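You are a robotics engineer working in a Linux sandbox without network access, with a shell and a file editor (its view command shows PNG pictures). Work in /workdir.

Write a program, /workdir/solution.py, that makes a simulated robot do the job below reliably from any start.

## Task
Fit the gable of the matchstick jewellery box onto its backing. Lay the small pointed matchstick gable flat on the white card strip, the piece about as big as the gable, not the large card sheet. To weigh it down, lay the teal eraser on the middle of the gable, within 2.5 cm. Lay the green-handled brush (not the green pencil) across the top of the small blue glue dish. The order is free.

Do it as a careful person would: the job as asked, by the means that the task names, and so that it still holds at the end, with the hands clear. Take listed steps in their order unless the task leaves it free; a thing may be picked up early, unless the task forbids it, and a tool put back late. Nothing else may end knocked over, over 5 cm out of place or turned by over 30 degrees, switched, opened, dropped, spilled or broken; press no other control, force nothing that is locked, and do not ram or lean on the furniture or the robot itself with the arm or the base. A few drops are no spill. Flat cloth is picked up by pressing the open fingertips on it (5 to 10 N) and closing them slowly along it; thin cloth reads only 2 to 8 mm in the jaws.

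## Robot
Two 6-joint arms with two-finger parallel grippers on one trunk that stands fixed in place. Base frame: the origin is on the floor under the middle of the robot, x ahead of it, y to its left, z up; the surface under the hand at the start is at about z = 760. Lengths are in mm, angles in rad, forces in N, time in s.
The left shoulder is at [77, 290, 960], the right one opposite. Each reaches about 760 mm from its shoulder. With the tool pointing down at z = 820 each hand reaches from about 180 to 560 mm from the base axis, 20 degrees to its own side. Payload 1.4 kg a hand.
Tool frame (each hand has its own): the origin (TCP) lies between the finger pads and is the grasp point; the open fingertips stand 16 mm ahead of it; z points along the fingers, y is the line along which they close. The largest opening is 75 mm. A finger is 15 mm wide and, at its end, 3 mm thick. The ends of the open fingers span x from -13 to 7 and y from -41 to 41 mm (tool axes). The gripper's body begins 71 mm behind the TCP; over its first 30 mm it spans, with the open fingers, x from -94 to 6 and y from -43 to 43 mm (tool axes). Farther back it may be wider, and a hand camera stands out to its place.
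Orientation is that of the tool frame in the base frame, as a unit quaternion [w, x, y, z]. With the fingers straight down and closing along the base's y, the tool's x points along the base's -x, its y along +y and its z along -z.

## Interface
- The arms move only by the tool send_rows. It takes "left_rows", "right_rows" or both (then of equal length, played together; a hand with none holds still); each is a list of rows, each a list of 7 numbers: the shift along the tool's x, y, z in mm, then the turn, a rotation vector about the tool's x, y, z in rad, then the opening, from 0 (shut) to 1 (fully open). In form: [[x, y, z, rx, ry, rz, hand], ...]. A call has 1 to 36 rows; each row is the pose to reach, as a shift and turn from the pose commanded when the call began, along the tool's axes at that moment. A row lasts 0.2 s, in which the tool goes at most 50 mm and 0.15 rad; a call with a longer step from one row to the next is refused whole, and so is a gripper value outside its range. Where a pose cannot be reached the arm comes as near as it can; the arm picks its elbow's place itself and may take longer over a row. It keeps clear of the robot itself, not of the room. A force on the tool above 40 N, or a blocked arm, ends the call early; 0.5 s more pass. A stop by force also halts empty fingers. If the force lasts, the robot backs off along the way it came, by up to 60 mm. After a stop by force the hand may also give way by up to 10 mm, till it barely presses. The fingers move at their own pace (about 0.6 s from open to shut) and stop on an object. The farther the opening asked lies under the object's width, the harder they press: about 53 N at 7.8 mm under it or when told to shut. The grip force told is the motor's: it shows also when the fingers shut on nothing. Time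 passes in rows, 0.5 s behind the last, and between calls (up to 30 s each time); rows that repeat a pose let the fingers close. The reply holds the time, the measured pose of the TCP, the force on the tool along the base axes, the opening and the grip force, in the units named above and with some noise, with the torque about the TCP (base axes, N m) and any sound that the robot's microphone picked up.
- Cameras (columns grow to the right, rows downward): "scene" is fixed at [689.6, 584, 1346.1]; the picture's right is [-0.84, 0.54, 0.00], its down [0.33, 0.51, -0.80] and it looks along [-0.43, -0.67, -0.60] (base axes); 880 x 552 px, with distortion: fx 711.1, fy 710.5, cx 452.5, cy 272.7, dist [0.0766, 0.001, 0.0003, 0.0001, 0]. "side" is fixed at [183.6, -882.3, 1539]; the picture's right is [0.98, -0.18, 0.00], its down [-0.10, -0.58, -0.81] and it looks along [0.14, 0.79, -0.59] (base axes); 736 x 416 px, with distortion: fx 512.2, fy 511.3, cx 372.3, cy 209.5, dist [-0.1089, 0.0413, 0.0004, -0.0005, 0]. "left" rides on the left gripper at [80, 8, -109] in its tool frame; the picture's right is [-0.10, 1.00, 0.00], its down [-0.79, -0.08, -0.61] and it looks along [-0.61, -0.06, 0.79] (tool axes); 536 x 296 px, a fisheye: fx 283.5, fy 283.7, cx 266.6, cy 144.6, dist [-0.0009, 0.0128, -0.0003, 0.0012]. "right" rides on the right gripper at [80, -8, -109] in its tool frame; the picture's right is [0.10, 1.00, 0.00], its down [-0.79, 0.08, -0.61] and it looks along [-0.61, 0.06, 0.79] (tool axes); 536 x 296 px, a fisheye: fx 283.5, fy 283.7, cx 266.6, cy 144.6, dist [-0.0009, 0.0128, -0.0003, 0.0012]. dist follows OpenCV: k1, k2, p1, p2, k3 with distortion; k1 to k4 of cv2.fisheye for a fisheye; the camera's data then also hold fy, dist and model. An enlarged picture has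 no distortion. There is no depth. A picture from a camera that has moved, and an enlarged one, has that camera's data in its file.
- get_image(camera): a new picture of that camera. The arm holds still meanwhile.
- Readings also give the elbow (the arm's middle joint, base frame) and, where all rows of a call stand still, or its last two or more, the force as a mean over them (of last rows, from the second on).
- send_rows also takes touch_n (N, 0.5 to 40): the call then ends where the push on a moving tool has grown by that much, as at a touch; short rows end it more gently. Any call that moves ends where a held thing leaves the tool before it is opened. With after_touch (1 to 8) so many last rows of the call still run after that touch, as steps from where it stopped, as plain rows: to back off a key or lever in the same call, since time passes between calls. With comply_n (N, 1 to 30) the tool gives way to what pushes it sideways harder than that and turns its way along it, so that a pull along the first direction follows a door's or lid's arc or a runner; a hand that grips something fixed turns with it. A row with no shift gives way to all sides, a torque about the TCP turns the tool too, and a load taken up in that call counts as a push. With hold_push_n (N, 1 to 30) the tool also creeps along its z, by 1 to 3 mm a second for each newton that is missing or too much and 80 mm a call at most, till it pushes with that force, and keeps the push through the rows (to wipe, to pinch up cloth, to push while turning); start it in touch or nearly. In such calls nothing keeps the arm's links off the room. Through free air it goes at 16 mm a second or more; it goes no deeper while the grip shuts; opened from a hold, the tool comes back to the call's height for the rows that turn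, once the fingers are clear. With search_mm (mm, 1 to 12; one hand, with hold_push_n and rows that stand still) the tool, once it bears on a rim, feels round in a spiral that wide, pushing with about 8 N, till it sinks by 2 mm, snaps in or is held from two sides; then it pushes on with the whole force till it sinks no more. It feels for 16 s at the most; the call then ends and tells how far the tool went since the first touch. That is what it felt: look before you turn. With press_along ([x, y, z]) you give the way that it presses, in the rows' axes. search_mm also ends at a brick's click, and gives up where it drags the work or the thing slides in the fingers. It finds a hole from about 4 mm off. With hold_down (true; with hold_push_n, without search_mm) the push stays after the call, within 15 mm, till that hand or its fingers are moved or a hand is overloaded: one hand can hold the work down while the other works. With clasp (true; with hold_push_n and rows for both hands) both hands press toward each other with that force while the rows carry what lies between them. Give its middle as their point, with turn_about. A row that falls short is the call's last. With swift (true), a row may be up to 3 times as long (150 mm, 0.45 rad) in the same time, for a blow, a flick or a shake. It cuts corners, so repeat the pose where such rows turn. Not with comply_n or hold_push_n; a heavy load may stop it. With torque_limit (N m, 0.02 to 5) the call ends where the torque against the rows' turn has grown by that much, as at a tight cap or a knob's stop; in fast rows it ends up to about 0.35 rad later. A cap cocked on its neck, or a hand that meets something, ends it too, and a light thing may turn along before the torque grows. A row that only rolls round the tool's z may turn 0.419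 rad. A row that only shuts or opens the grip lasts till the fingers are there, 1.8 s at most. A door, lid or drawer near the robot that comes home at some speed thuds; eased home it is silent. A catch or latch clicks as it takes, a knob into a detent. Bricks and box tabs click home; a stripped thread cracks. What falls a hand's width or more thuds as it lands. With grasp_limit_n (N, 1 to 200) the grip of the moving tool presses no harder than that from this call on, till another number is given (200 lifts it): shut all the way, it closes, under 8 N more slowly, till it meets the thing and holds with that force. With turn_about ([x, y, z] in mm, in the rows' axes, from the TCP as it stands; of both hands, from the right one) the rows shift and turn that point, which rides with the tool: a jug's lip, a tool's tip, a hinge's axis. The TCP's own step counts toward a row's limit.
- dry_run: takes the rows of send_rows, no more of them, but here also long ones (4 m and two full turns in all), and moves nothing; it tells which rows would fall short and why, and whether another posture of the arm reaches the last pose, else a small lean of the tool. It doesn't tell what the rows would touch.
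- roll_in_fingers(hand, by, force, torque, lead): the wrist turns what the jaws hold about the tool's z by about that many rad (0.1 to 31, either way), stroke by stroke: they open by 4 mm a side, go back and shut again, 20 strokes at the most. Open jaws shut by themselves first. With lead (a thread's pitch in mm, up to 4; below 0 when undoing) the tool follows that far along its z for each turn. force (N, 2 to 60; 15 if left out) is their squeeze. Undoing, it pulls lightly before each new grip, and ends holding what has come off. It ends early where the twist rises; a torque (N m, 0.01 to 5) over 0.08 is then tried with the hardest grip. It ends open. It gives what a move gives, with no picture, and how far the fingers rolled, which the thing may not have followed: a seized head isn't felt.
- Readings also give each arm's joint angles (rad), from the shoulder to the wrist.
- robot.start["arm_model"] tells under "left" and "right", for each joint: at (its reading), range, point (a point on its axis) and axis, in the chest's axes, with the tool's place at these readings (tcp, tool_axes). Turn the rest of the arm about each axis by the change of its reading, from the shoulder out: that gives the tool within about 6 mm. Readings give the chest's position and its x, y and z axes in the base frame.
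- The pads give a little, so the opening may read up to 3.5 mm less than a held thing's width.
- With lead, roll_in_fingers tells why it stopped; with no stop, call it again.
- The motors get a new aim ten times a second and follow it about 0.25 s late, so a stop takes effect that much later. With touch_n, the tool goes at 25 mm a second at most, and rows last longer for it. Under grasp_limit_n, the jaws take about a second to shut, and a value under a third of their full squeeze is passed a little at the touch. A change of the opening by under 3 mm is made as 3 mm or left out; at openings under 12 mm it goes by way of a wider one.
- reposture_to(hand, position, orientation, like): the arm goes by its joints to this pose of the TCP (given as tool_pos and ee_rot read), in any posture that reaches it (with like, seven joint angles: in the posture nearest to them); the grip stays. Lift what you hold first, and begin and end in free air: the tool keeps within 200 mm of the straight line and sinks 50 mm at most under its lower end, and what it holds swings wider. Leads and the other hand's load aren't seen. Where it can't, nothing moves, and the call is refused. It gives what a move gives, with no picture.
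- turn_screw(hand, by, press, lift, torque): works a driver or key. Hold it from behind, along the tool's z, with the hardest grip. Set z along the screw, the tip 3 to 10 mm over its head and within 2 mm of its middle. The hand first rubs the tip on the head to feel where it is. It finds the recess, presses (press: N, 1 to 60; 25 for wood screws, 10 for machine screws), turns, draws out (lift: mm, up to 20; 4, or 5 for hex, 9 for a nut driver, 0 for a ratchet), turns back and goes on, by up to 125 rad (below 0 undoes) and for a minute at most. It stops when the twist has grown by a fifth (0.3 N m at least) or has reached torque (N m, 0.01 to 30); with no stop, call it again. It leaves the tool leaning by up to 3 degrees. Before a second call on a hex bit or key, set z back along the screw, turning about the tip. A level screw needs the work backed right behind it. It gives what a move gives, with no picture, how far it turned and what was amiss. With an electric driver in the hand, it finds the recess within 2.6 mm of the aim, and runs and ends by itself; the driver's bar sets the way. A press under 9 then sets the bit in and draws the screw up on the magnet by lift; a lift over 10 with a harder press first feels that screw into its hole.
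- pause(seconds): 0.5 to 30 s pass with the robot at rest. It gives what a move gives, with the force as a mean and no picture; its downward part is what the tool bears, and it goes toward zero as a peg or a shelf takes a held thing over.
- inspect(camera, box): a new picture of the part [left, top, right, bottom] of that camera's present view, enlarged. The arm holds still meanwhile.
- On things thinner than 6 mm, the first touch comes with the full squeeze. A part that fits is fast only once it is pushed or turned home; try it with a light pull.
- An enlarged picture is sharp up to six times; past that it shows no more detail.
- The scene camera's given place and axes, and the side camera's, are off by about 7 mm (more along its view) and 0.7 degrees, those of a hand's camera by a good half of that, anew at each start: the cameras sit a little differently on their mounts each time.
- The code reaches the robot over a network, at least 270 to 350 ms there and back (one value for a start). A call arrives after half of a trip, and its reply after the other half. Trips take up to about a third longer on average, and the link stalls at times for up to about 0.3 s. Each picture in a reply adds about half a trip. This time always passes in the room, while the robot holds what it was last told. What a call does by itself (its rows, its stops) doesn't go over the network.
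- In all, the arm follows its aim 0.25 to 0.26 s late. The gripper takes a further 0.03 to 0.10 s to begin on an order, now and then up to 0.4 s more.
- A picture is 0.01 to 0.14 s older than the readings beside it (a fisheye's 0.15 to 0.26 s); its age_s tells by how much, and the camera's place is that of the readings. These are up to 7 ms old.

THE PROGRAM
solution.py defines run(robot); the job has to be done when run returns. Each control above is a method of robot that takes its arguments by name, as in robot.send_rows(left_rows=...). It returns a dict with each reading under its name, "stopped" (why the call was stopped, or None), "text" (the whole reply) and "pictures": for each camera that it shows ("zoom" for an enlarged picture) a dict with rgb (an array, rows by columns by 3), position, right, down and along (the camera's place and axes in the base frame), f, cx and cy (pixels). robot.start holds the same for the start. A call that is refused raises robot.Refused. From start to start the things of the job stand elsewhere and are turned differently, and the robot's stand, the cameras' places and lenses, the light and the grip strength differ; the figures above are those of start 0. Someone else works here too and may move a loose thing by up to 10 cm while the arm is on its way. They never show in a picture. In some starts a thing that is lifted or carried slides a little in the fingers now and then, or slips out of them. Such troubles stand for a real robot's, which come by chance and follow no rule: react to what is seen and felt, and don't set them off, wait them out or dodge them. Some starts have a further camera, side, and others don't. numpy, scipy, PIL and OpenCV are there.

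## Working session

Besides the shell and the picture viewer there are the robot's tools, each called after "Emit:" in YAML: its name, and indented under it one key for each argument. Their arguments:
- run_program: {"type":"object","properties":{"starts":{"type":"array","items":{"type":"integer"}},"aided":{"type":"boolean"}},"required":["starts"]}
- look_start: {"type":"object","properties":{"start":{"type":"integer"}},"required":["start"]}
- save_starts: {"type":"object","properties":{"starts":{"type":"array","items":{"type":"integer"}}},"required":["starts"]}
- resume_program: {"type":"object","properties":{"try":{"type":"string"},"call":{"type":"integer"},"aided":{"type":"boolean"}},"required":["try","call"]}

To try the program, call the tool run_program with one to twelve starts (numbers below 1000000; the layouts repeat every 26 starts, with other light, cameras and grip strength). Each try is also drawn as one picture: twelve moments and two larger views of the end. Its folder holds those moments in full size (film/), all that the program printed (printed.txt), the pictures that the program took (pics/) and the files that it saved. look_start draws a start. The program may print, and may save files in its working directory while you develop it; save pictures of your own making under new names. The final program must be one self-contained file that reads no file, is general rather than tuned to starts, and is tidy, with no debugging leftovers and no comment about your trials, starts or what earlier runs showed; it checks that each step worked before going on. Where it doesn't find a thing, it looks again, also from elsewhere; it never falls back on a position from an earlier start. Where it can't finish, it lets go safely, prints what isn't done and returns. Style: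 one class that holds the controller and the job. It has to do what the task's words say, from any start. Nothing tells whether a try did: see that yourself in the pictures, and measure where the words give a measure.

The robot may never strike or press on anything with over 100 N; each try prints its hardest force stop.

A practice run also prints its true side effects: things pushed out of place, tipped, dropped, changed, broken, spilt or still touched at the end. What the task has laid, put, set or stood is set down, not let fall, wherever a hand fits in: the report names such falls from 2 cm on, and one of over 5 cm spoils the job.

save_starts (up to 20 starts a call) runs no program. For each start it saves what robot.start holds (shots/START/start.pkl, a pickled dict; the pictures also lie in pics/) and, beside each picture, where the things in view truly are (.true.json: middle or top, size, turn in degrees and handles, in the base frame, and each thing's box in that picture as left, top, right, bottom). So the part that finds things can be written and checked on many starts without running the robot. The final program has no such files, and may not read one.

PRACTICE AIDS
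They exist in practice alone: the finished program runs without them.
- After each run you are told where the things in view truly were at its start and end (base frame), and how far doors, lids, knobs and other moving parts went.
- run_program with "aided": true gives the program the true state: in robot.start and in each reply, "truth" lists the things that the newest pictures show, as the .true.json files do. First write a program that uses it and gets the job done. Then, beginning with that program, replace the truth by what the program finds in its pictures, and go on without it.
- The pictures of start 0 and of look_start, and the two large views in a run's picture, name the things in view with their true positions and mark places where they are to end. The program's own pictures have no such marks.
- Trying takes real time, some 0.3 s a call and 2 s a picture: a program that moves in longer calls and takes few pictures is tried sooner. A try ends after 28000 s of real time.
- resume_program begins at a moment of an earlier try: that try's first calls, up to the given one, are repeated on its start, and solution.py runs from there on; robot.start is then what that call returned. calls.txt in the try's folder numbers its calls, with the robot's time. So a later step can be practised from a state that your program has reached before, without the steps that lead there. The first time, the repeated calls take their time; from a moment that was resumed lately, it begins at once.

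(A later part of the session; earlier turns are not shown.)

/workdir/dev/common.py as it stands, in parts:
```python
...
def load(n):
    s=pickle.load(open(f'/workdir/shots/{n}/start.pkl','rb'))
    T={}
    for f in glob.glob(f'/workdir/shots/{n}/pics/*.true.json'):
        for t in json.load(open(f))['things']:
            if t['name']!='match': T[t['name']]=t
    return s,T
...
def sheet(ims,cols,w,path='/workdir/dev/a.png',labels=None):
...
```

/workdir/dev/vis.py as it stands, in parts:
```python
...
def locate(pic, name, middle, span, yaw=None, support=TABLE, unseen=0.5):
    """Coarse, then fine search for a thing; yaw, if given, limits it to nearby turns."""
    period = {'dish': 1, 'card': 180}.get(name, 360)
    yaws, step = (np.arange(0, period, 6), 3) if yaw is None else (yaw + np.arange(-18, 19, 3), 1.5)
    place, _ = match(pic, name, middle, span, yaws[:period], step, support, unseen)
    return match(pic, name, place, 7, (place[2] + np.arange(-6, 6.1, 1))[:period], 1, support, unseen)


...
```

Emit:
run_program:
  starts: [53,54,56,57,58,59,60,61,62,67]

```text
start 53: the program ran to its end; ended at 310 s after 215 calls; force stops 0; side effects: none; picture: runs/015_start53/film.png
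truly, at the start (base frame, mm): matchstick gable middle [299.0, -75.0, 762.0], turned -77.0 degrees; card strip middle [400.0, 100.0, 760.0], its own corners [[364.0, 114.0, 760.0], [368.0, 77.0, 760.0], [436.0, 85.0, 760.0], [432.0, 122.0, 760.0]], 100% lying open; eraser middle [435.0, 230.0, 766.0], turned -90.0 degrees; glue brush middle [385.0, -215.0, 764.0], turned 132.0 degrees; glue dish middle [572.0, -182.0, 773.0], turned -180.0 degrees; long matchstick panel middle [588.0, 62.0, 763.0], turned -90.0 degrees; match middle [516.0, 301.0, 761.0], turned -66.0 degrees; match middle [530.0, 290.0, 761.0], turned -71.0 degrees; match middle [526.0, 306.0, 764.0], turned 33.0 degrees; match middle [556.0, 274.0, 761.0], turned -43.0 degrees; match middle [521.0, 336.0, 761.0], turned -92.0 degrees; match middle [536.0, 323.0, 764.0], turned 7.0 degrees; match middle [574.0, 290.0, 761.0], turned 106.0 degrees; match middle [587.0, 274.0, 761.0], turned -114.0 degrees; match middle [578.0, 297.0, 764.0], turned 84.0 degrees; match middle [533.0, 351.0, 761.0], turned -79.0 degrees
truly, at the end (base frame, mm): matchstick gable middle [394.0, 103.0, 762.0], turned -95.0 degrees; card strip middle [400.0, 100.0, 760.0], its own corners [[364.0, 115.0, 760.0], [368.0, 78.0, 760.0], [436.0, 86.0, 760.0], [431.0, 123.0, 760.0]], 100% lying open; eraser middle [398.0, 104.0, 769.0], turned -171.0 degrees; glue brush middle [550.0, -133.0, 785.0], turned 122.0 degrees; glue dish middle [572.0, -182.0, 773.0], turned -180.0 degrees; match middle [516.0, 376.0, 761.0], turned -88.0 degrees; match middle [516.0, 301.0, 761.0], turned -66.0 degrees; match middle [521.0, 336.0, 761.0], turned -92.0 degrees; match middle [526.0, 306.0, 764.0], turned 33.0 degrees; match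 middle [533.0, 351.0, 761.0], turned -79.0 degrees; match middle [536.0, 323.0, 764.0], turned 7.0 degrees; match middle [536.0, 365.0, 764.0], turned 65.0 degrees; match middle [535.0, 374.0, 764.0], turned 64.0 degrees; match middle [530.0, 290.0, 761.0], turned -71.0 degrees; match middle [536.0, 318.0, 761.0], turned 113.0 degrees; match middle [544.0, 377.0, 761.0], turned 94.0 degrees

start 54: the program ran to its end; ended at 241 s after 166 calls; force stops 0; side effects: none; picture: runs/015_start54/film.png
truly, at the start (base frame, mm): matchstick gable middle [282.0, 0.0, 762.0], turned -103.0 degrees; card strip middle [400.0, 150.0, 760.0], its own corners [[364.0, 164.0, 760.0], [369.0, 127.0, 760.0], [436.0, 135.0, 760.0], [432.0, 172.0, 760.0]], 100% lying open; eraser middle [463.0, 304.0, 766.0], turned -90.0 degrees; glue brush middle [424.0, 28.0, 764.0], turned 163.0 degrees; glue dish middle [562.0, -172.0, 773.0], turned -36.0 degrees; match middle [516.0, 351.0, 761.0], turned -66.0 degrees; match middle [530.0, 340.0, 761.0], turned -71.0 degrees; match middle [526.0, 356.0, 764.0], turned 33.0 degrees; match middle [556.0, 324.0, 761.0], turned -43.0 degrees; match middle [536.0, 368.0, 761.0], turned 113.0 degrees; match middle [521.0, 386.0, 761.0], turned -92.0 degrees; match middle [536.0, 373.0, 764.0], turned 7.0 degrees; long matchstick panel middle [588.0, 112.0, 763.0], turned -90.0 degrees; match middle [574.0, 340.0, 761.0], turned 106.0 degrees; match middle [533.0, 401.0, 761.0], turned -79.0 degrees; match middle [587.0, 324.0, 761.0], turned -114.0 degrees
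truly, at the end (base frame, mm): matchstick gable middle [395.0, 153.0, 762.0], turned -95.0 degrees; card strip middle [400.0, 152.0, 760.0], its own corners [[364.0, 166.0, 760.0], [369.0, 129.0, 760.0], [437.0, 138.0, 760.0], [432.0, 175.0, 760.0]], 100% lying open; eraser middle [395.0, 155.0, 769.0], turned -172.0 degrees; glue brush middle [562.0, -169.0, 790.0], turned 104.0 degrees; glue dish middle [562.0, -172.0, 773.0], turned -36.0 degrees; match middle [516.0, 351.0, 761.0], turned -66.0 degrees; match middle [526.0, 356.0, 764.0], turned 33.0 degrees; match middle [521.0, 386.0, 761.0], turned -92.0 degrees; match middle [530.0, 340.0, 761.0], turned -71.0 degrees; match middle [516.0, 426.0, 761.0], turned -88.0 degrees; match middle [536.0, 368.0, 761.0], turned 113.0 degrees; match middle [536.0, 373.0, 764.0], turned 7.0 degrees; match middle [533.0, 401.0, 761.0], turned -79.0 degrees; match middle [536.0, 415.0, 764.0], turned 65.0 degrees; match middle [535.0, 424.0, 764.0], turned 64.0 degrees; match middle [552.0, 387.0, 761.0], turned 91.0 degrees

start 56: the program ran to its end; ended at 234 s after 154 calls; force stops 0; side effects: none; picture: runs/015_start56/film.png
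truly, at the start (base frame, mm): matchstick gable middle [294.0, -84.0, 762.0], turned -58.0 degrees; card strip middle [400.0, 100.0, 760.0], its own corners [[364.0, 114.0, 760.0], [368.0, 78.0, 760.0], [436.0, 86.0, 760.0], [432.0, 122.0, 760.0]], 100% lying open; eraser middle [349.0, 163.0, 766.0], turned -90.0 degrees; glue brush middle [346.0, -127.0, 764.0], turned 90.0 degrees; glue dish middle [513.0, -104.0, 773.0], turned 57.0 degrees; match middle [516.0, 301.0, 761.0], turned -66.0 degrees; long matchstick panel middle [588.0, 62.0, 763.0], turned -90.0 degrees; match middle [530.0, 290.0, 761.0], turned -71.0 degrees; match middle [526.0, 306.0, 764.0], turned 33.0 degrees; match middle [556.0, 274.0, 761.0], turned -43.0 degrees; match middle [521.0, 336.0, 761.0], turned -92.0 degrees; match middle [536.0, 323.0, 764.0], turned 7.0 degrees; match middle [587.0, 274.0, 761.0], turned -114.0 degrees; match middle [578.0, 297.0, 764.0], turned 84.0 degrees; match middle [533.0, 351.0, 761.0], turned -79.0 degrees; match middle [516.0, 376.0, 761.0], turned -88.0 degrees
truly, at the end (base frame, mm): matchstick gable middle [393.0, 101.0, 762.0], turned -95.0 degrees; card strip middle [400.0, 100.0, 760.0], its own corners [[364.0, 115.0, 760.0], [368.0, 78.0, 760.0], [436.0, 86.0, 760.0], [431.0, 123.0, 760.0]], 100% lying open; eraser middle [396.0, 108.0, 769.0], turned 9.0 degrees; glue brush middle [518.0, -104.0, 790.0], turned 131.0 degrees; glue dish middle [513.0, -104.0, 773.0], turned 57.0 degrees; match middle [516.0, 376.0, 761.0], turned -88.0 degrees; match middle [516.0, 301.0, 761.0], turned -66.0 degrees; match middle [521.0, 336.0, 761.0], turned -92.0 degrees; match middle [526.0, 306.0, 764.0], turned 33.0 degrees; match middle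 [533.0, 351.0, 761.0], turned -79.0 degrees; match middle [536.0, 323.0, 764.0], turned 7.0 degrees; match middle [536.0, 365.0, 764.0], turned 65.0 degrees; match middle [535.0, 374.0, 764.0], turned 65.0 degrees; match middle [530.0, 290.0, 761.0], turned -71.0 degrees; match middle [536.0, 319.0, 761.0], turned 113.0 degrees; match middle [544.0, 377.0, 761.0], turned 94.0 degrees
truly, parts that move: blue matchbox tray slides from 0 (shut) to 40 (open) mm: 0 at the start, 0 to 0 on the way, 0 at the end
brush: the brush is no longer under the hand

start 57: the program ran to its end; ended at 223 s after 156 calls; force stops 0; side effects: none; picture: runs/015_start57/film.png
truly, at the start (base frame, mm): matchstick gable middle [247.0, -120.0, 762.0], turned 42.0 degrees; card strip middle [350.0, 50.0, 760.0], its own corners [[314.0, 64.0, 760.0], [318.0, 28.0, 760.0], [386.0, 36.0, 760.0], [382.0, 72.0, 760.0]], 100% lying open; eraser middle [351.0, 211.0, 766.0], turned -90.0 degrees; glue brush middle [348.0, -218.0, 764.0], turned 101.0 degrees; glue dish middle [528.0, -178.0, 773.0], turned -118.0 degrees; long matchstick panel middle [538.0, 12.0, 763.0], turned -90.0 degrees; varnish brush middle [552.0, -394.0, 766.0], turned -4.0 degrees; match middle [466.0, 251.0, 761.0], turned -66.0 degrees; match middle [480.0, 240.0, 761.0], turned -71.0 degrees; paint brush middle [546.0, -443.0, 765.0], turned 7.0 degrees; match middle [476.0, 256.0, 764.0], turned 33.0 degrees; match middle [506.0, 224.0, 761.0], turned -43.0 degrees; match middle [486.0, 269.0, 761.0], turned 113.0 degrees; match middle [486.0, 273.0, 764.0], turned 7.0 degrees; match middle [471.0, 286.0, 761.0], turned -92.0 degrees; match middle [537.0, 224.0, 761.0],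 turned -114.0 degrees
truly, at the end (base frame, mm): matchstick gable middle [351.0, 54.0, 762.0], turned 83.0 degrees; card strip middle [346.0, 53.0, 760.0], its own corners [[312.0, 71.0, 760.0], [312.0, 34.0, 760.0], [380.0, 35.0, 760.0], [380.0, 72.0, 760.0]], 100% lying open; eraser middle [352.0, 49.0, 769.0], turned -176.0 degrees; glue brush middle [528.0, -180.0, 790.0], turned 89.0 degrees; glue dish middle [528.0, -178.0, 773.0], turned -118.0 degrees; match middle [466.0, 326.0, 761.0], turned -88.0 degrees; match middle [471.0, 286.0, 761.0], turned -92.0 degrees; match middle [485.0, 324.0, 764.0], turned 65.0 degrees; match middle [486.0, 315.0, 764.0], turned 65.0 degrees; match middle [483.0, 301.0, 761.0], turned -79.0 degrees; match middle [466.0, 251.0, 761.0], turned -66.0 degrees; match middle [476.0, 256.0, 764.0], turned 33.0 degrees; match middle [494.0, 327.0, 761.0], turned 94.0 degrees; match middle [486.0, 273.0, 764.0], turned 7.0 degrees; matchbox middle [495.0, 395.0, 767.0], turned 8.0 degrees; match middle [486.0, 269.0, 761.0], turned 113.0 degrees
truly, parts that move: blue matchbox tray slides from 0 (shut) to 40 (open) mm: 0 at the start, 0 to 0 on the way, 0 at the end

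start 58: the program ran to its end; ended at 252 s after 176 calls; force stops 0; side effects: none; picture: runs/015_start58/film.png
truly, at the start (base frame, mm): matchstick gable middle [447.0, 41.0, 762.0], turned -91.0 degrees; card strip middle [400.0, 150.0, 760.0], its own corners [[364.0, 164.0, 760.0], [368.0, 128.0, 760.0], [436.0, 136.0, 760.0], [432.0, 172.0, 760.0]], 100% lying open; eraser middle [442.0, 310.0, 766.0], turned -90.0 degrees; glue brush middle [318.0, -94.0, 764.0], turned 112.0 degrees; glue dish middle [553.0, -39.0, 773.0], turned 90.0 degrees; match middle [516.0, 351.0, 761.0], turned -66.0 degrees; match middle [530.0, 340.0, 761.0], turned -71.0 degrees; match middle [526.0, 356.0, 764.0], turned 33.0 degrees; match middle [556.0, 324.0, 761.0], turned -43.0 degrees; match middle [536.0, 369.0, 761.0], turned 113.0 degrees; match middle [536.0, 373.0, 764.0], turned 7.0 degrees; long matchstick panel middle [588.0, 112.0, 763.0], turned -90.0 degrees; match middle [587.0, 324.0, 761.0], turned -114.0 degrees; match middle [516.0, 426.0, 761.0], turned -88.0 degrees; match middle [536.0, 415.0, 764.0], turned 65.0 degrees; match middle [563.0, 386.0, 764.0], turned 23.0 degrees
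truly, at the end (base frame, mm): matchstick gable middle [393.0, 151.0, 762.0], turned -96.0 degrees; card strip middle [399.0, 149.0, 760.0], its own corners [[363.0, 164.0, 760.0], [368.0, 127.0, 760.0], [435.0, 135.0, 760.0], [431.0, 172.0, 760.0]], 100% lying open; eraser middle [395.0, 153.0, 769.0], turned -173.0 degrees; glue brush middle [613.0, 10.0, 780.0], turned 49.0 degrees; glue dish middle [553.0, -39.0, 773.0], turned 90.0 degrees; match middle [516.0, 351.0, 761.0], turned -66.0 degrees; match middle [526.0, 356.0, 764.0], turned 33.0 degrees; match middle [521.0, 386.0, 761.0], turned -92.0 degrees; match middle [530.0, 340.0, 761.0], turned -71.0 degrees; match middle [516.0, 426.0, 761.0], turned -88.0 degrees; match middle [536.0, 369.0, 761.0], turned 113.0 degrees; match middle [536.0, 373.0, 764.0], turned 7.0 degrees; match middle [533.0, 401.0, 761.0], turned -79.0 degrees; match middle [536.0, 415.0, 764.0], turned 65.0 degrees; match middle [535.0, 424.0, 764.0], turned 65.0 degrees; match middle [551.0, 387.0, 761.0], turned 91.0 degrees
truly, parts that move: tweezer leg turns from 0 (shut) to 4 (open) degrees: -0 at the start, -0 to -0 on the way, -0 at the end

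start 59: the program ran to its end; ended at 237 s after 153 calls; force stops 0; side effects: none; picture: runs/015_start59/film.png
truly, at the start (base frame, mm): matchstick gable middle [304.0, -57.0, 762.0], turned 94.0 degrees; card strip middle [400.0, 100.0, 760.0], its own corners [[364.0, 114.0, 760.0], [368.0, 77.0, 760.0], [436.0, 85.0, 760.0], [432.0, 122.0, 760.0]], 100% lying open; eraser middle [455.0, 64.0, 766.0], turned -90.0 degrees; glue brush middle [436.0, -41.0, 764.0], turned -9.0 degrees; glue dish middle [517.0, -130.0, 773.0], turned -135.0 degrees; long matchstick panel middle [588.0, 62.0, 763.0], turned -90.0 degrees; match middle [516.0, 301.0, 761.0], turned -66.0 degrees; match middle [530.0, 290.0, 761.0], turned -71.0 degrees; match middle [526.0, 306.0, 764.0], turned 33.0 degrees; match middle [556.0, 274.0, 761.0], turned -43.0 degrees; varnish brush middle [602.0, -344.0, 766.0], turned -4.0 degrees; match middle [536.0, 318.0, 761.0], turned 113.0 degrees; match middle [521.0, 336.0, 761.0], turned -92.0 degrees; match middle [536.0, 323.0, 764.0], turned 7.0 degrees; match middle [574.0, 290.0, 761.0], turned 106.0 degrees; match middle [587.0, 274.0, 761.0], turned -114.0 degrees
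truly, at the end (base frame, mm): matchstick gable middle [401.0, 101.0, 762.0], turned 83.0 degrees; card strip middle [400.0, 100.0, 760.0], its own corners [[364.0, 115.0, 760.0], [368.0, 78.0, 760.0], [436.0, 85.0, 760.0], [431.0, 122.0, 760.0]], 100% lying open; eraser middle [397.0, 101.0, 769.0], turned 7.0 degrees; glue brush middle [520.0, -120.0, 790.0], turned -88.0 degrees; glue dish middle [517.0, -130.0, 773.0], turned -135.0 degrees; match middle [516.0, 376.0, 761.0], turned -88.0 degrees; match middle [516.0, 301.0, 761.0], turned -66.0 degrees; match middle [521.0, 336.0, 761.0], turned -92.0 degrees; match middle [526.0, 306.0, 764.0], turned 33.0 degrees; match middle [533.0, 351.0, 761.0], turned -79.0 degrees; match middle [530.0, 290.0, 761.0], turned -71.0 degrees; match middle [536.0, 323.0, 764.0], turned 7.0 degrees; match middle [536.0, 365.0, 764.0], turned 65.0 degrees; match middle [535.0, 374.0, 764.0], turned 64.0 degrees; match middle [536.0, 318.0, 761.0], turned 113.0 degrees; match middle [544.0, 377.0, 761.0], turned 94.0 degrees
truly, parts that move: tweezer leg turns from 0 (shut) to 4 (open) degrees: -0 at the start, -0 to -0 on the way, -0 at the end

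start 60: the program ran to its end; ended at 240 s after 166 calls; force stops 0; side effects: none; picture: runs/015_start60/film.png
truly, at the start (base frame, mm): matchstick gable middle [299.0, -88.0, 762.0], turned 81.0 degrees; card strip middle [400.0, 50.0, 760.0], its own corners [[364.0, 64.0, 760.0], [368.0, 27.0, 760.0], [436.0, 35.0, 760.0], [432.0, 72.0, 760.0]], 100% lying open; eraser middle [459.0, 188.0, 766.0], turned -90.0 degrees; glue brush middle [350.0, -208.0, 764.0], turned -14.0 degrees; glue dish middle [619.0, -259.0, 773.0], turned -45.0 degrees; long matchstick panel middle [588.0, 12.0, 763.0], turned -90.0 degrees; varnish brush middle [602.0, -394.0, 766.0], turned -4.0 degrees; match middle [516.0, 251.0, 761.0], turned -66.0 degrees; match middle [530.0, 240.0, 761.0], turned -71.0 degrees; match middle [526.0, 256.0, 764.0], turned 33.0 degrees; match middle [556.0, 224.0, 761.0], turned -43.0 degrees; paint brush middle [596.0, -443.0, 765.0], turned 7.0 degrees; match middle [536.0, 268.0, 761.0], turned 113.0 degrees; match middle [521.0, 286.0, 761.0], turned -92.0 degrees; match middle [536.0, 273.0, 764.0], turned 7.0 degrees; match middle [574.0, 240.0, 761.0], turned 106.0 degrees
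truly, at the end (base frame, mm): matchstick gable middle [399.0, 53.0, 762.0], turned 82.0 degrees; card strip middle [399.0, 50.0, 760.0], its own corners [[364.0, 65.0, 760.0], [368.0, 28.0, 760.0], [435.0, 35.0, 760.0], [431.0, 72.0, 760.0]], 100% lying open; eraser middle [399.0, 51.0, 769.0], turned -176.0 degrees; glue brush middle [629.0, -258.0, 790.0], turned 1.0 degrees; glue dish middle [620.0, -259.0, 773.0], turned -45.0 degrees; match middle [516.0, 326.0, 761.0], turned -88.0 degrees; match middle [521.0, 286.0, 761.0], turned -92.0 degrees; match middle [535.0, 324.0, 764.0], turned 64.0 degrees; match middle [516.0, 251.0, 761.0], turned -66.0 degrees; match middle [536.0, 315.0, 764.0], turned 65.0 degrees; match middle [533.0, 301.0, 761.0], turned -79.0 degrees; match middle [526.0, 256.0, 764.0], turned 33.0 degrees; match middle [544.0, 327.0, 761.0], turned 94.0 degrees; match middle [536.0, 273.0, 764.0], turned 7.0 degrees; match middle [536.0, 268.0, 761.0], turned 113.0 degrees; matchbox middle [545.0, 395.0, 767.0], turned 8.0 degrees

start 61: the program ran to its end; ended at 233 s after 157 calls; force stops 0; side effects: none; picture: runs/015_start61/film.png
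truly, at the start (base frame, mm): matchstick gable middle [280.0, -32.0, 762.0], turned 94.0 degrees; card strip middle [400.0, 100.0, 760.0], its own corners [[364.0, 114.0, 760.0], [368.0, 77.0, 760.0], [436.0, 85.0, 760.0], [432.0, 122.0, 760.0]], 100% lying open; eraser middle [484.0, 5.0, 766.0], turned -90.0 degrees; glue brush middle [451.0, -115.0, 764.0], turned 10.0 degrees; glue dish middle [536.0, -236.0, 773.0], turned -134.0 degrees; long matchstick panel middle [588.0, 62.0, 763.0], turned -90.0 degrees; match middle [516.0, 301.0, 761.0], turned -66.0 degrees; match middle [530.0, 290.0, 761.0], turned -71.0 degrees; varnish brush middle [602.0, -344.0, 766.0], turned -4.0 degrees; match middle [526.0, 306.0, 764.0], turned 33.0 degrees; match middle [556.0, 274.0, 761.0], turned -43.0 degrees; paint brush middle [596.0, -393.0, 765.0], turned 7.0 degrees; match middle [536.0, 318.0, 761.0], turned 113.0 degrees; match middle [521.0, 336.0, 761.0], turned -92.0 degrees; match middle [536.0, 323.0, 764.0], turned 7.0 degrees; match middle [574.0, 290.0, 761.0], turned 106.0 degrees
truly, at the end (base frame, mm): matchstick gable middle [402.0, 103.0, 762.0], turned 83.0 degrees; card strip middle [401.0, 96.0, 760.0], its own corners [[365.0, 111.0, 760.0], [369.0, 74.0, 760.0], [436.0, 81.0, 760.0], [432.0, 118.0, 760.0]], 100% lying open; eraser middle [399.0, 102.0, 769.0], turned 5.0 degrees; glue brush middle [542.0, -241.0, 790.0], turned 87.0 degrees; glue dish middle [536.0, -236.0, 773.0], turned -134.0 degrees; match middle [516.0, 376.0, 761.0], turned -88.0 degrees; match middle [516.0, 301.0, 761.0], turned -66.0 degrees; match middle [521.0, 336.0, 761.0], turned -92.0 degrees; match middle [526.0, 306.0, 764.0], turned 33.0 degrees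; match middle [533.0, 351.0, 761.0], turned -79.0 degrees; match middle [536.0, 323.0, 764.0], turned 7.0 degrees; match middle [530.0, 290.0, 761.0], turned -71.0 degrees; match middle [536.0, 365.0, 764.0], turned 65.0 degrees; match middle [535.0, 374.0, 764.0], turned 64.0 degrees; match middle [536.0, 318.0, 761.0], turned 113.0 degrees; match middle [544.0, 377.0, 761.0], turned 94.0 degrees
truly, parts that move: tweezer leg turns from 0 (shut) to 4 (open) degrees: -0 at the start, -0 to -0 on the way, -0 at the end

start 62: the program ran to its end; ended at 287 s after 199 calls; force stops 0; side effects: none; picture: runs/015_start62/film.png
truly, at the start (base frame, mm): matchstick gable middle [339.0, -132.0, 762.0], turned -134.0 degrees; card strip middle [400.0, 100.0, 760.0], its own corners [[364.0, 114.0, 760.0], [368.0, 78.0, 760.0], [436.0, 86.0, 760.0], [432.0, 122.0, 760.0]], 100% lying open; eraser middle [364.0, 171.0, 766.0], turned -90.0 degrees; glue brush middle [425.0, -180.0, 764.0], turned 104.0 degrees; glue dish middle [587.0, -107.0, 773.0], turned -18.0 degrees; long matchstick panel middle [588.0, 62.0, 763.0], turned -90.0 degrees; match middle [516.0, 301.0, 761.0], turned -66.0 degrees; match middle [530.0, 290.0, 761.0], turned -71.0 degrees; match middle [556.0, 274.0, 761.0], turned -43.0 degrees; varnish brush middle [602.0, -344.0, 766.0], turned -4.0 degrees; match middle [536.0, 319.0, 761.0], turned 113.0 degrees; match middle [536.0, 323.0, 764.0], turned 7.0 degrees; paint brush middle [596.0, -393.0, 765.0], turned 7.0 degrees
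truly, at the end (base frame, mm): matchstick gable middle [391.0, 103.0, 762.0], turned -95.0 degrees; card strip middle [396.0, 105.0, 760.0], its own corners [[361.0, 122.0, 760.0], [363.0, 85.0, 760.0], [431.0, 89.0, 760.0], [429.0, 126.0, 760.0]], 100% lying open; eraser middle [396.0, 104.0, 769.0], turned -171.0 degrees; glue brush middle [599.0, -105.0, 790.0], turned -166.0 degrees; glue dish middle [588.0, -107.0, 773.0], turned -18.0 degrees; match middle [516.0, 376.0, 761.0], turned -88.0 degrees; match middle [516.0, 301.0, 761.0], turned -66.0 degrees; match middle [521.0, 336.0, 761.0], turned -92.0 degrees; match middle [526.0, 306.0, 764.0], turned 33.0 degrees; match middle [533.0, 351.0, 761.0], turned -79.0 degrees; match middle [535.0, 374.0, 764.0], turned 65.0 degrees; match middle [536.0, 365.0, 764.0], turned 65.0 degrees; match middle [536.0, 323.0, 764.0], turned 7.0 degrees; match middle [530.0, 290.0, 761.0], turned -71.0 degrees; match middle [536.0, 319.0, 761.0], turned 113.0 degrees; match middle [544.0, 377.0, 761.0], turned 94.0 degrees
truly, parts that move: blue matchbox tray slides from 0 (shut) to 40 (open) mm: 0 at the start, 0 to 0 on the way, 0 at the end; tweezer leg turns from 0 (shut) to 4 (open) degrees: -0 at the start, -0 to -0 on the way, -0 at the end

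start 67: the program ran to its end; ended at 248 s after 167 calls; force stops 0; side effects: none; picture: runs/015_start67/film.png
truly, at the start (base frame, mm): matchstick gable middle [347.0, -39.0, 762.0], turned 34.0 degrees; card strip middle [400.0, 100.0, 760.0], its own corners [[364.0, 114.0, 760.0], [368.0, 78.0, 760.0], [436.0, 86.0, 760.0], [432.0, 122.0, 760.0]], 100% lying open; eraser middle [480.0, 249.0, 766.0], turned -90.0 degrees; glue brush middle [330.0, -100.0, 764.0], turned 5.0 degrees; glue dish middle [515.0, -112.0, 773.0], turned -179.0 degrees; match middle [516.0, 301.0, 761.0], turned -66.0 degrees; match middle [530.0, 290.0, 761.0], turned -71.0 degrees; match middle [526.0, 306.0, 764.0], turned 33.0 degrees; match middle [556.0, 274.0, 761.0], turned -43.0 degrees; long matchstick panel middle [588.0, 62.0, 763.0], turned -90.0 degrees; match middle [536.0, 323.0, 764.0], turned 7.0 degrees; match middle [521.0, 336.0, 761.0], turned -92.0 degrees; match middle [533.0, 351.0, 761.0], turned -79.0 degrees; match middle [516.0, 376.0, 761.0], turned -88.0 degrees; match middle [536.0, 365.0, 764.0], turned 65.0 degrees; tweezers middle [632.0, 263.0, 764.0], turned 93.0 degrees
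truly, at the end (base frame, mm): matchstick gable middle [400.0, 104.0, 762.0], turned 85.0 degrees; card strip middle [398.0, 101.0, 760.0], its own corners [[362.0, 115.0, 760.0], [367.0, 78.0, 760.0], [434.0, 87.0, 760.0], [429.0, 124.0, 760.0]], 100% lying open; eraser middle [398.0, 101.0, 769.0], turned -175.0 degrees; glue brush middle [521.0, -117.0, 790.0], turned 120.0 degrees; glue dish middle [515.0, -112.0, 773.0], turned -178.0 degrees; match middle [516.0, 376.0, 761.0], turned -88.0 degrees; match middle [516.0, 301.0, 761.0], turned -66.0 degrees; match middle [521.0, 336.0, 761.0], turned -92.0 degrees; match middle [526.0, 306.0, 764.0], turned 33.0 degrees; match middle [533.0, 351.0, 761.0], turned -79.0 degrees; match middle [530.0, 290.0, 761.0], turned -71.0 degrees; match middle [536.0, 323.0, 764.0], turned 7.0 degrees; match middle [536.0, 365.0, 764.0], turned 65.0 degrees; match middle [536.0, 319.0, 761.0], turned 113.0 degrees; match middle [535.0, 374.0, 764.0], turned 65.0 degrees; match middle [544.0, 377.0, 761.0], turned 94.0 degrees
truly, parts that move: tweezer leg turns from 0 (shut) to 4 (open) degrees: -0 at the start, -0 to -0 on the way, -0 at the end
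```

```bash
cd /workdir/runs; for s in 53 58; do echo == $s; grep "brush\|dish\|release\|grip \|STOP\|SOUND" 015_start$s/notes.txt | cut -c1-120; done
```

```text
== 53
17 p7 find brush score=0.72 place=[ 375. -220.  133.]
17 p7 find dish score=0.76 place=[ 561. -185.   -6.]
17 p7 plan brush right grip=[  4.   0. 180.] opening=28.0 pitch=20.0 cost=6.96 goal=[ 561. -185.  165.] top=787.0 final=
32 p10 spot brush 130 score=0.67 by=[-26.6  -9.4  -8. ]
32 p10 plan brush right grip=[4. 0. 0.] opening=28.0 pitch=-20.0 cost=6.17 goal=[ 561. -185.  120.] top=787.0 final=1.0
43 p11 spot brush 130 score=0.68 by=[-16.6   0.7 178. ]
43 p11 plan brush right grip=[  4.   0. 180.] opening=28.0 pitch=-20.0 cost=6.27 goal=[ 561. -185.  300.] top=787.0 fina
47 p12 spot brush 130 score=0.68 by=[ 8.8  2.6 -1. ]
51 p13 spot brush 25 score=0.72 by=[-3.   3.7  0. ]
61 p14 spot brush 15 score=0.66 by=[-2.5  1.6  0. ]
72 p14 grip opening=5.0 sunk=-10.37 z=13.86
79 p15 spot dish 25 score=0.5 by=[  7.    5.3 -24. ]
81 p16 spot dish 25 score=0.53 by=[ -0.4   2.7 -24. ]
85 p17 spot dish 15 score=0.5 by=[  3.    1.6 -24. ]
92 p17 release sunk=-0.57 at=[5.  1.  0.8]
117 p18 spot brush 45 score=0.65 by=[14.8 15.7  7. ]
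117 p18 spot dish 45 score=0.58 by=[ 11.6   6.2 -24. ]
117 p18 check brush offset=[-8.3  7.9 49. ]
162 p28 grip opening=49.6 sunk=0.79 z=-0.79
206 p31 release sunk=3.81 at=[-2.6  1.8  0.8]
248 p35 grip opening=21.4 sunk=1.49 z=5.4
277 p37 release sunk=-0.39 at=[ 3.  -1.1  5.7]
294 p39 spot brush 45 score=0.65 by=[-3.7  3.4  0. ]
294 p39 spot dish 45 score=0.55 by=[ -3.2   0.8 -24. ]
294 p39 check brush offset=[-11.9   1.9  73. ]
310 p41 PRINT Done: the brush on the dish.
== 58
11 p6 find brush score=0.62 place=[316. -95. 111.]
11 p6 find dish score=0.83 place=[550. -42.  -6.]
11 p6 plan brush right grip=[4. 0. 0.] opening=28.0 pitch=30.0 cost=11.22 goal=[550. -42.  45.] top=787.0 final=1.0
27 p9 spot brush 130 score=0.65 by=[ 30.6  -9.6 178. ]
27 p9 plan brush right grip=[  4.   0. 180.] opening=28.0 pitch=30.0 cost=10.92 goal=[550. -42. 225.] top=787.0 final=1.
32 p10 spot brush 130 score=0.67 by=[-20.6  -1.4   0. ]
32 p10 plan brush right grip=[  4.   0. 180.] opening=28.0 pitch=30.0 cost=10.92 goal=[550. -42. 225.] top=787.0 final=1
37 p11 spot brush 130 score=0.65 by=[-18.4  -1.1   0. ]
41 p12 spot brush 25 score=0.71 by=[11.9  0.7  1. ]
44 p13 spot brush 15 score=0.62 by=[ 4.8  1.4 -1. ]
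47 p14 spot brush 15 score=0.62 by=[4.3 0.1 0. ]
49 p15 spot brush 15 score=0.65 by=[18. -3. -1.]
61 p15 grip opening=4.5 sunk=1.59 z=1.21
72 p16 spot dish 25 score=0.82 by=[  1.3   1.6 -24. ]
76 p17 spot dish 15 score=0.81 by=[  0.5  -0.9 -24. ]
88 p17 release sunk=6.94 at=[18.4 10.3 -6.8]
96 p18 spot brush 45 score=0.48 by=[ 2.5 15.2  5. ]
96 p18 spot dish 45 score=0.75 by=[ -0.3   2.1 -24. ]
96 p18 check brush offset=[ 14.3   4.6 -52. ]
128 p23 grip opening=49.7 sunk=0.12 z=-0.02
159 p25 release sunk=2.4 at=[-5.   0.9  1.1]
196 p29 grip opening=21.4 sunk=1.1 z=6.41
220 p31 release sunk=-0.7 at=[1.1 0.  5.9]
237 p33 spot brush 45 score=0.49 by=[-3.2 -0.1  0. ]
237 p33 spot dish 45 score=0.81 by=[  0.   0. -24.]
237 p33 check brush offset=[  8.3  11.5 -28. ]
252 p35 PRINT Done: the brush on the dish.
```

```bash
cd /workdir/dev; python - <<'E'
import pickle
from common import sheet
A=pickle.load(open('/workdir/runs/015_start53/pics.pkl','rb'));B=pickle.load(open('/workdir/runs/015_start58/pics.pkl','rb'))
sheet([A[i]['rgb'] for i in (10,11,14,15,18)]+[B[i]['rgb'] for i in (9,12,15,18)],3,536,labels=['53:10',11,14,15,18,'58:9',12,15,18])
E
```

```text
(no output)
```

View /workdir/dev/a.png

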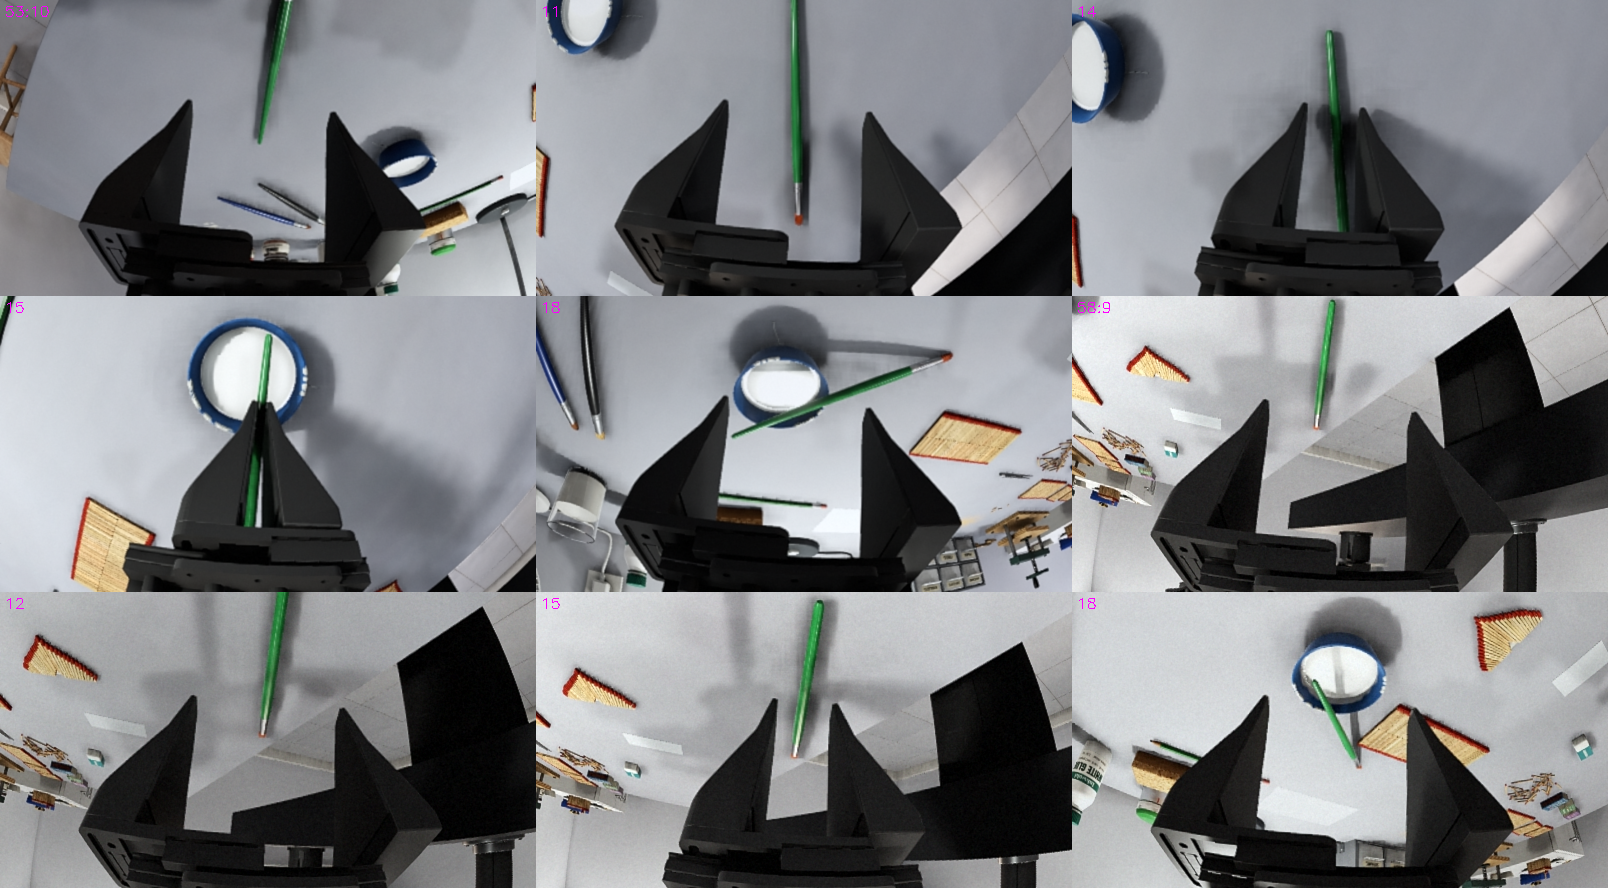

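```bash
cd /workdir/dev; cat > t1.py <<'E'
import pickle,numpy as np,cv2,time
from vis import *
np.set_printoptions(suppress=True,precision=2)
for s,i,c in ((53,18,(572,-182)),(58,18,(553,-39)),(53,11,(385,-215)),(53,10,(385,-215)),(58,9,(318,-94))):
    p=pickle.load(open(f'/workdir/runs/015_start{s}/pics.pkl','rb'))[i]
    print(s,i,[locate(p,'brush',c,130,None,z,u) for z,u in (((787,.5),(778,.5),(760,.5)) if i==18 else ((760,.5),(760,.8)))])
E
python t1.py; cd ../runs; grep -h level 015_start53/notes.txt | cut -c1-90; grep -h "held" 015_start*/notes.txt | awk '{print $4,$6,$7,$8,$9,$10}' | tr -d '[]' | sed 's/by=//' | awk '$2>2.5||$2<-2.5||$3>2.5||$3<-2.5||$4>2||$4<-2' | tr '\n' ';'; echo; grep -h "^.*grip \|release" 015_start*/notes.txt | awk '{printf "%s ", $0; if (NR%6==0) print ""}' | sed 's/[0-9]* p[0-9]* //g; s/grip opening=/g/g; s/ sunk=/ s/g; s/release/r/g; s/ z=[-0-9.]*//g; s/at=//g; s/  */ /g'
```

```text
53 18 [(array([ 572., -160.,  127.]), np.float32(0.6238222)), (array([ 575., -150.,  127.]), np.float32(0.64112)), (array([ 585., -134.,  128.]), np.float32(0.6242508))]
58 18 [(array([595., -12.,  51.]), np.float32(0.49259728)), (array([606.,  -4.,  51.]), np.float32(0.51613545)), (array([617.,  -2.,  51.]), np.float32(0.5914276))]
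53 11 [(array([ 408., -246.,  302.]), np.float32(0.63218313)), (array([ 390., -218.,  123.]), np.float32(0.70737))]
53 10 [(array([ 401., -234.,  125.]), np.float32(0.62078124)), (array([ 400., -232.,  125.]), np.float32(0.5564467))]
58 9 [(array([299., -20., 109.]), np.float32(0.7392726)), (array([299., -20., 109.]), np.float32(0.73926353))]
26 p9 level right misfit=0.1 seen=0.99 lean=[-3.2 -3.9] z=-12.68
127 p20 level left misfit=0.08 seen=0.86 lean=[ 0.6 -0.8] z=2.84
142 p25 level left misfit=0.09 seen=0.98 lean=[ 1.4 -0.1] z=3.11
147 p27 level left misfit=0.09 seen=0.98 lean=[ 0.  -0.2] z=0.83
eraser -3. 0.4 0.  ;gable -0.5 -4.5 1.  ;eraser  4.5 -0.6 -1. ;gable  0. 5. -1. ;eraser  4. -0.5 1. ;eraser  0.9 -0.6 -3. ;eraser -3. 0.3 2.  ;eraser  6.5 -0.5 -1. ;gable -0.9 6.1 2.  ;eraser  2.9 -1.3 -2. ;eraser -0.8 1.6 3.  ;eraser -8.8 1.8 3.  ;gable -1.3 1.7 3.  ;eraser -3. 0.3 1.  ;gable -1.1 3.2 1.  ;
g5.0 s-10.37 r s-0.57 [5. 1. 0.8] g49.6 s0.79 r s3.81 [-2.6 1.8 0.8] g21.4 s1.49 r s-0.39 [ 3. -1.1 5.7] 
g7.0 s-1.72 r s1.8 [ 1.5 0.4 -1.5] g49.7 s-0.05 r s3.8 [-1.6 0.7 0.4] g21.3 s0.6 r s1.2 [-1.1 0.4 4. ] 
g7.0 s-0.06 r s1.9 [ 2.6 1.1 -1.8] g49.5 s0.87 r s3.89 [-3. 0.2 0.7] g21.4 s1.41 r s-0.31 [-3.1 0.3 5.6] 
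g6.7 s1.19 r s1.8 [ 0.1 0.6 -1.4] g49.6 s1.44 r s5.2 [-4.3 2.2 0.8] g21.4 s2.5 r s-1.2 [ 1.1 -1.6 6.3] 
g4.5 s1.59 r s6.94 [18.4 10.3 -6.8] g49.7 s0.12 r s2.4 [-5. 0.9 1.1] g21.4 s1.1 r s-0.7 [1.1 0. 5.9] 
g6.8 s-0.76 r s3.19 [ 3.7 1.7 -3.1] g49.7 s0.4 r s2.3 [0.3 0.2 0.6] g21.6 s-0.3 r s4.6 [-0.7 -0.7 0.6] 
g6.8 s3.53 r s3.06 [ 8.3 1.2 -3. ] g49.7 s-1.29 r s5.2 [-2.4 1.2 0.6] g21.4 s0.89 r s-0.79 [ 1.7 -0.9 5.9] 
g6.6 s0.88 r s2.2 [ 5.7 0.3 -2. ] g49.5 s0.14 r s4.8 [-2.9 0.8 0.6] g21.1 s-3.27 r s1.56 [-3.1 0.9 3.9] 
g6.8 s3.13 r s1.19 [ 7.8 4. -0.9] g60.0 s0.15 r s5.5 [-5. 3.2 0.6] g21.3 s3.1 r s-5.5 [ 1.4 -0.7 10.6] 
g7.2 s0.06 r s2.39 [ 2.4 0.9 -2.3] g49.5 s2.45 r s3.79 [-3.8 1.2 1.2] g21.5 s-0.8 r s2.4 [ 0.3 -0.5 2.9] 
```

```bash
cd /workdir/dev; cat > t3.py <<'E'
import pickle,numpy as np,cv2,sys
from vis import *
from common import sheet
np.set_printoptions(suppress=True,precision=1)
ims=[];lab=[]
for d,n in (('015_start53',7),('015_start58',6),('012_start3',5)):
    P=pickle.load(open(f'/workdir/runs/{d}/pics.pkl','rb'))
    for i in range(n):
        p=P[i]; im=p['rgb'].copy(); h,w=im.shape[:2]
        ims.append(im); lab.append(f'{d[-2:]}:{i}')
print(im.shape)
sheet(ims,6,266,labels=lab)
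E
python t3.py
```

```text
(536, 536, 3)
```

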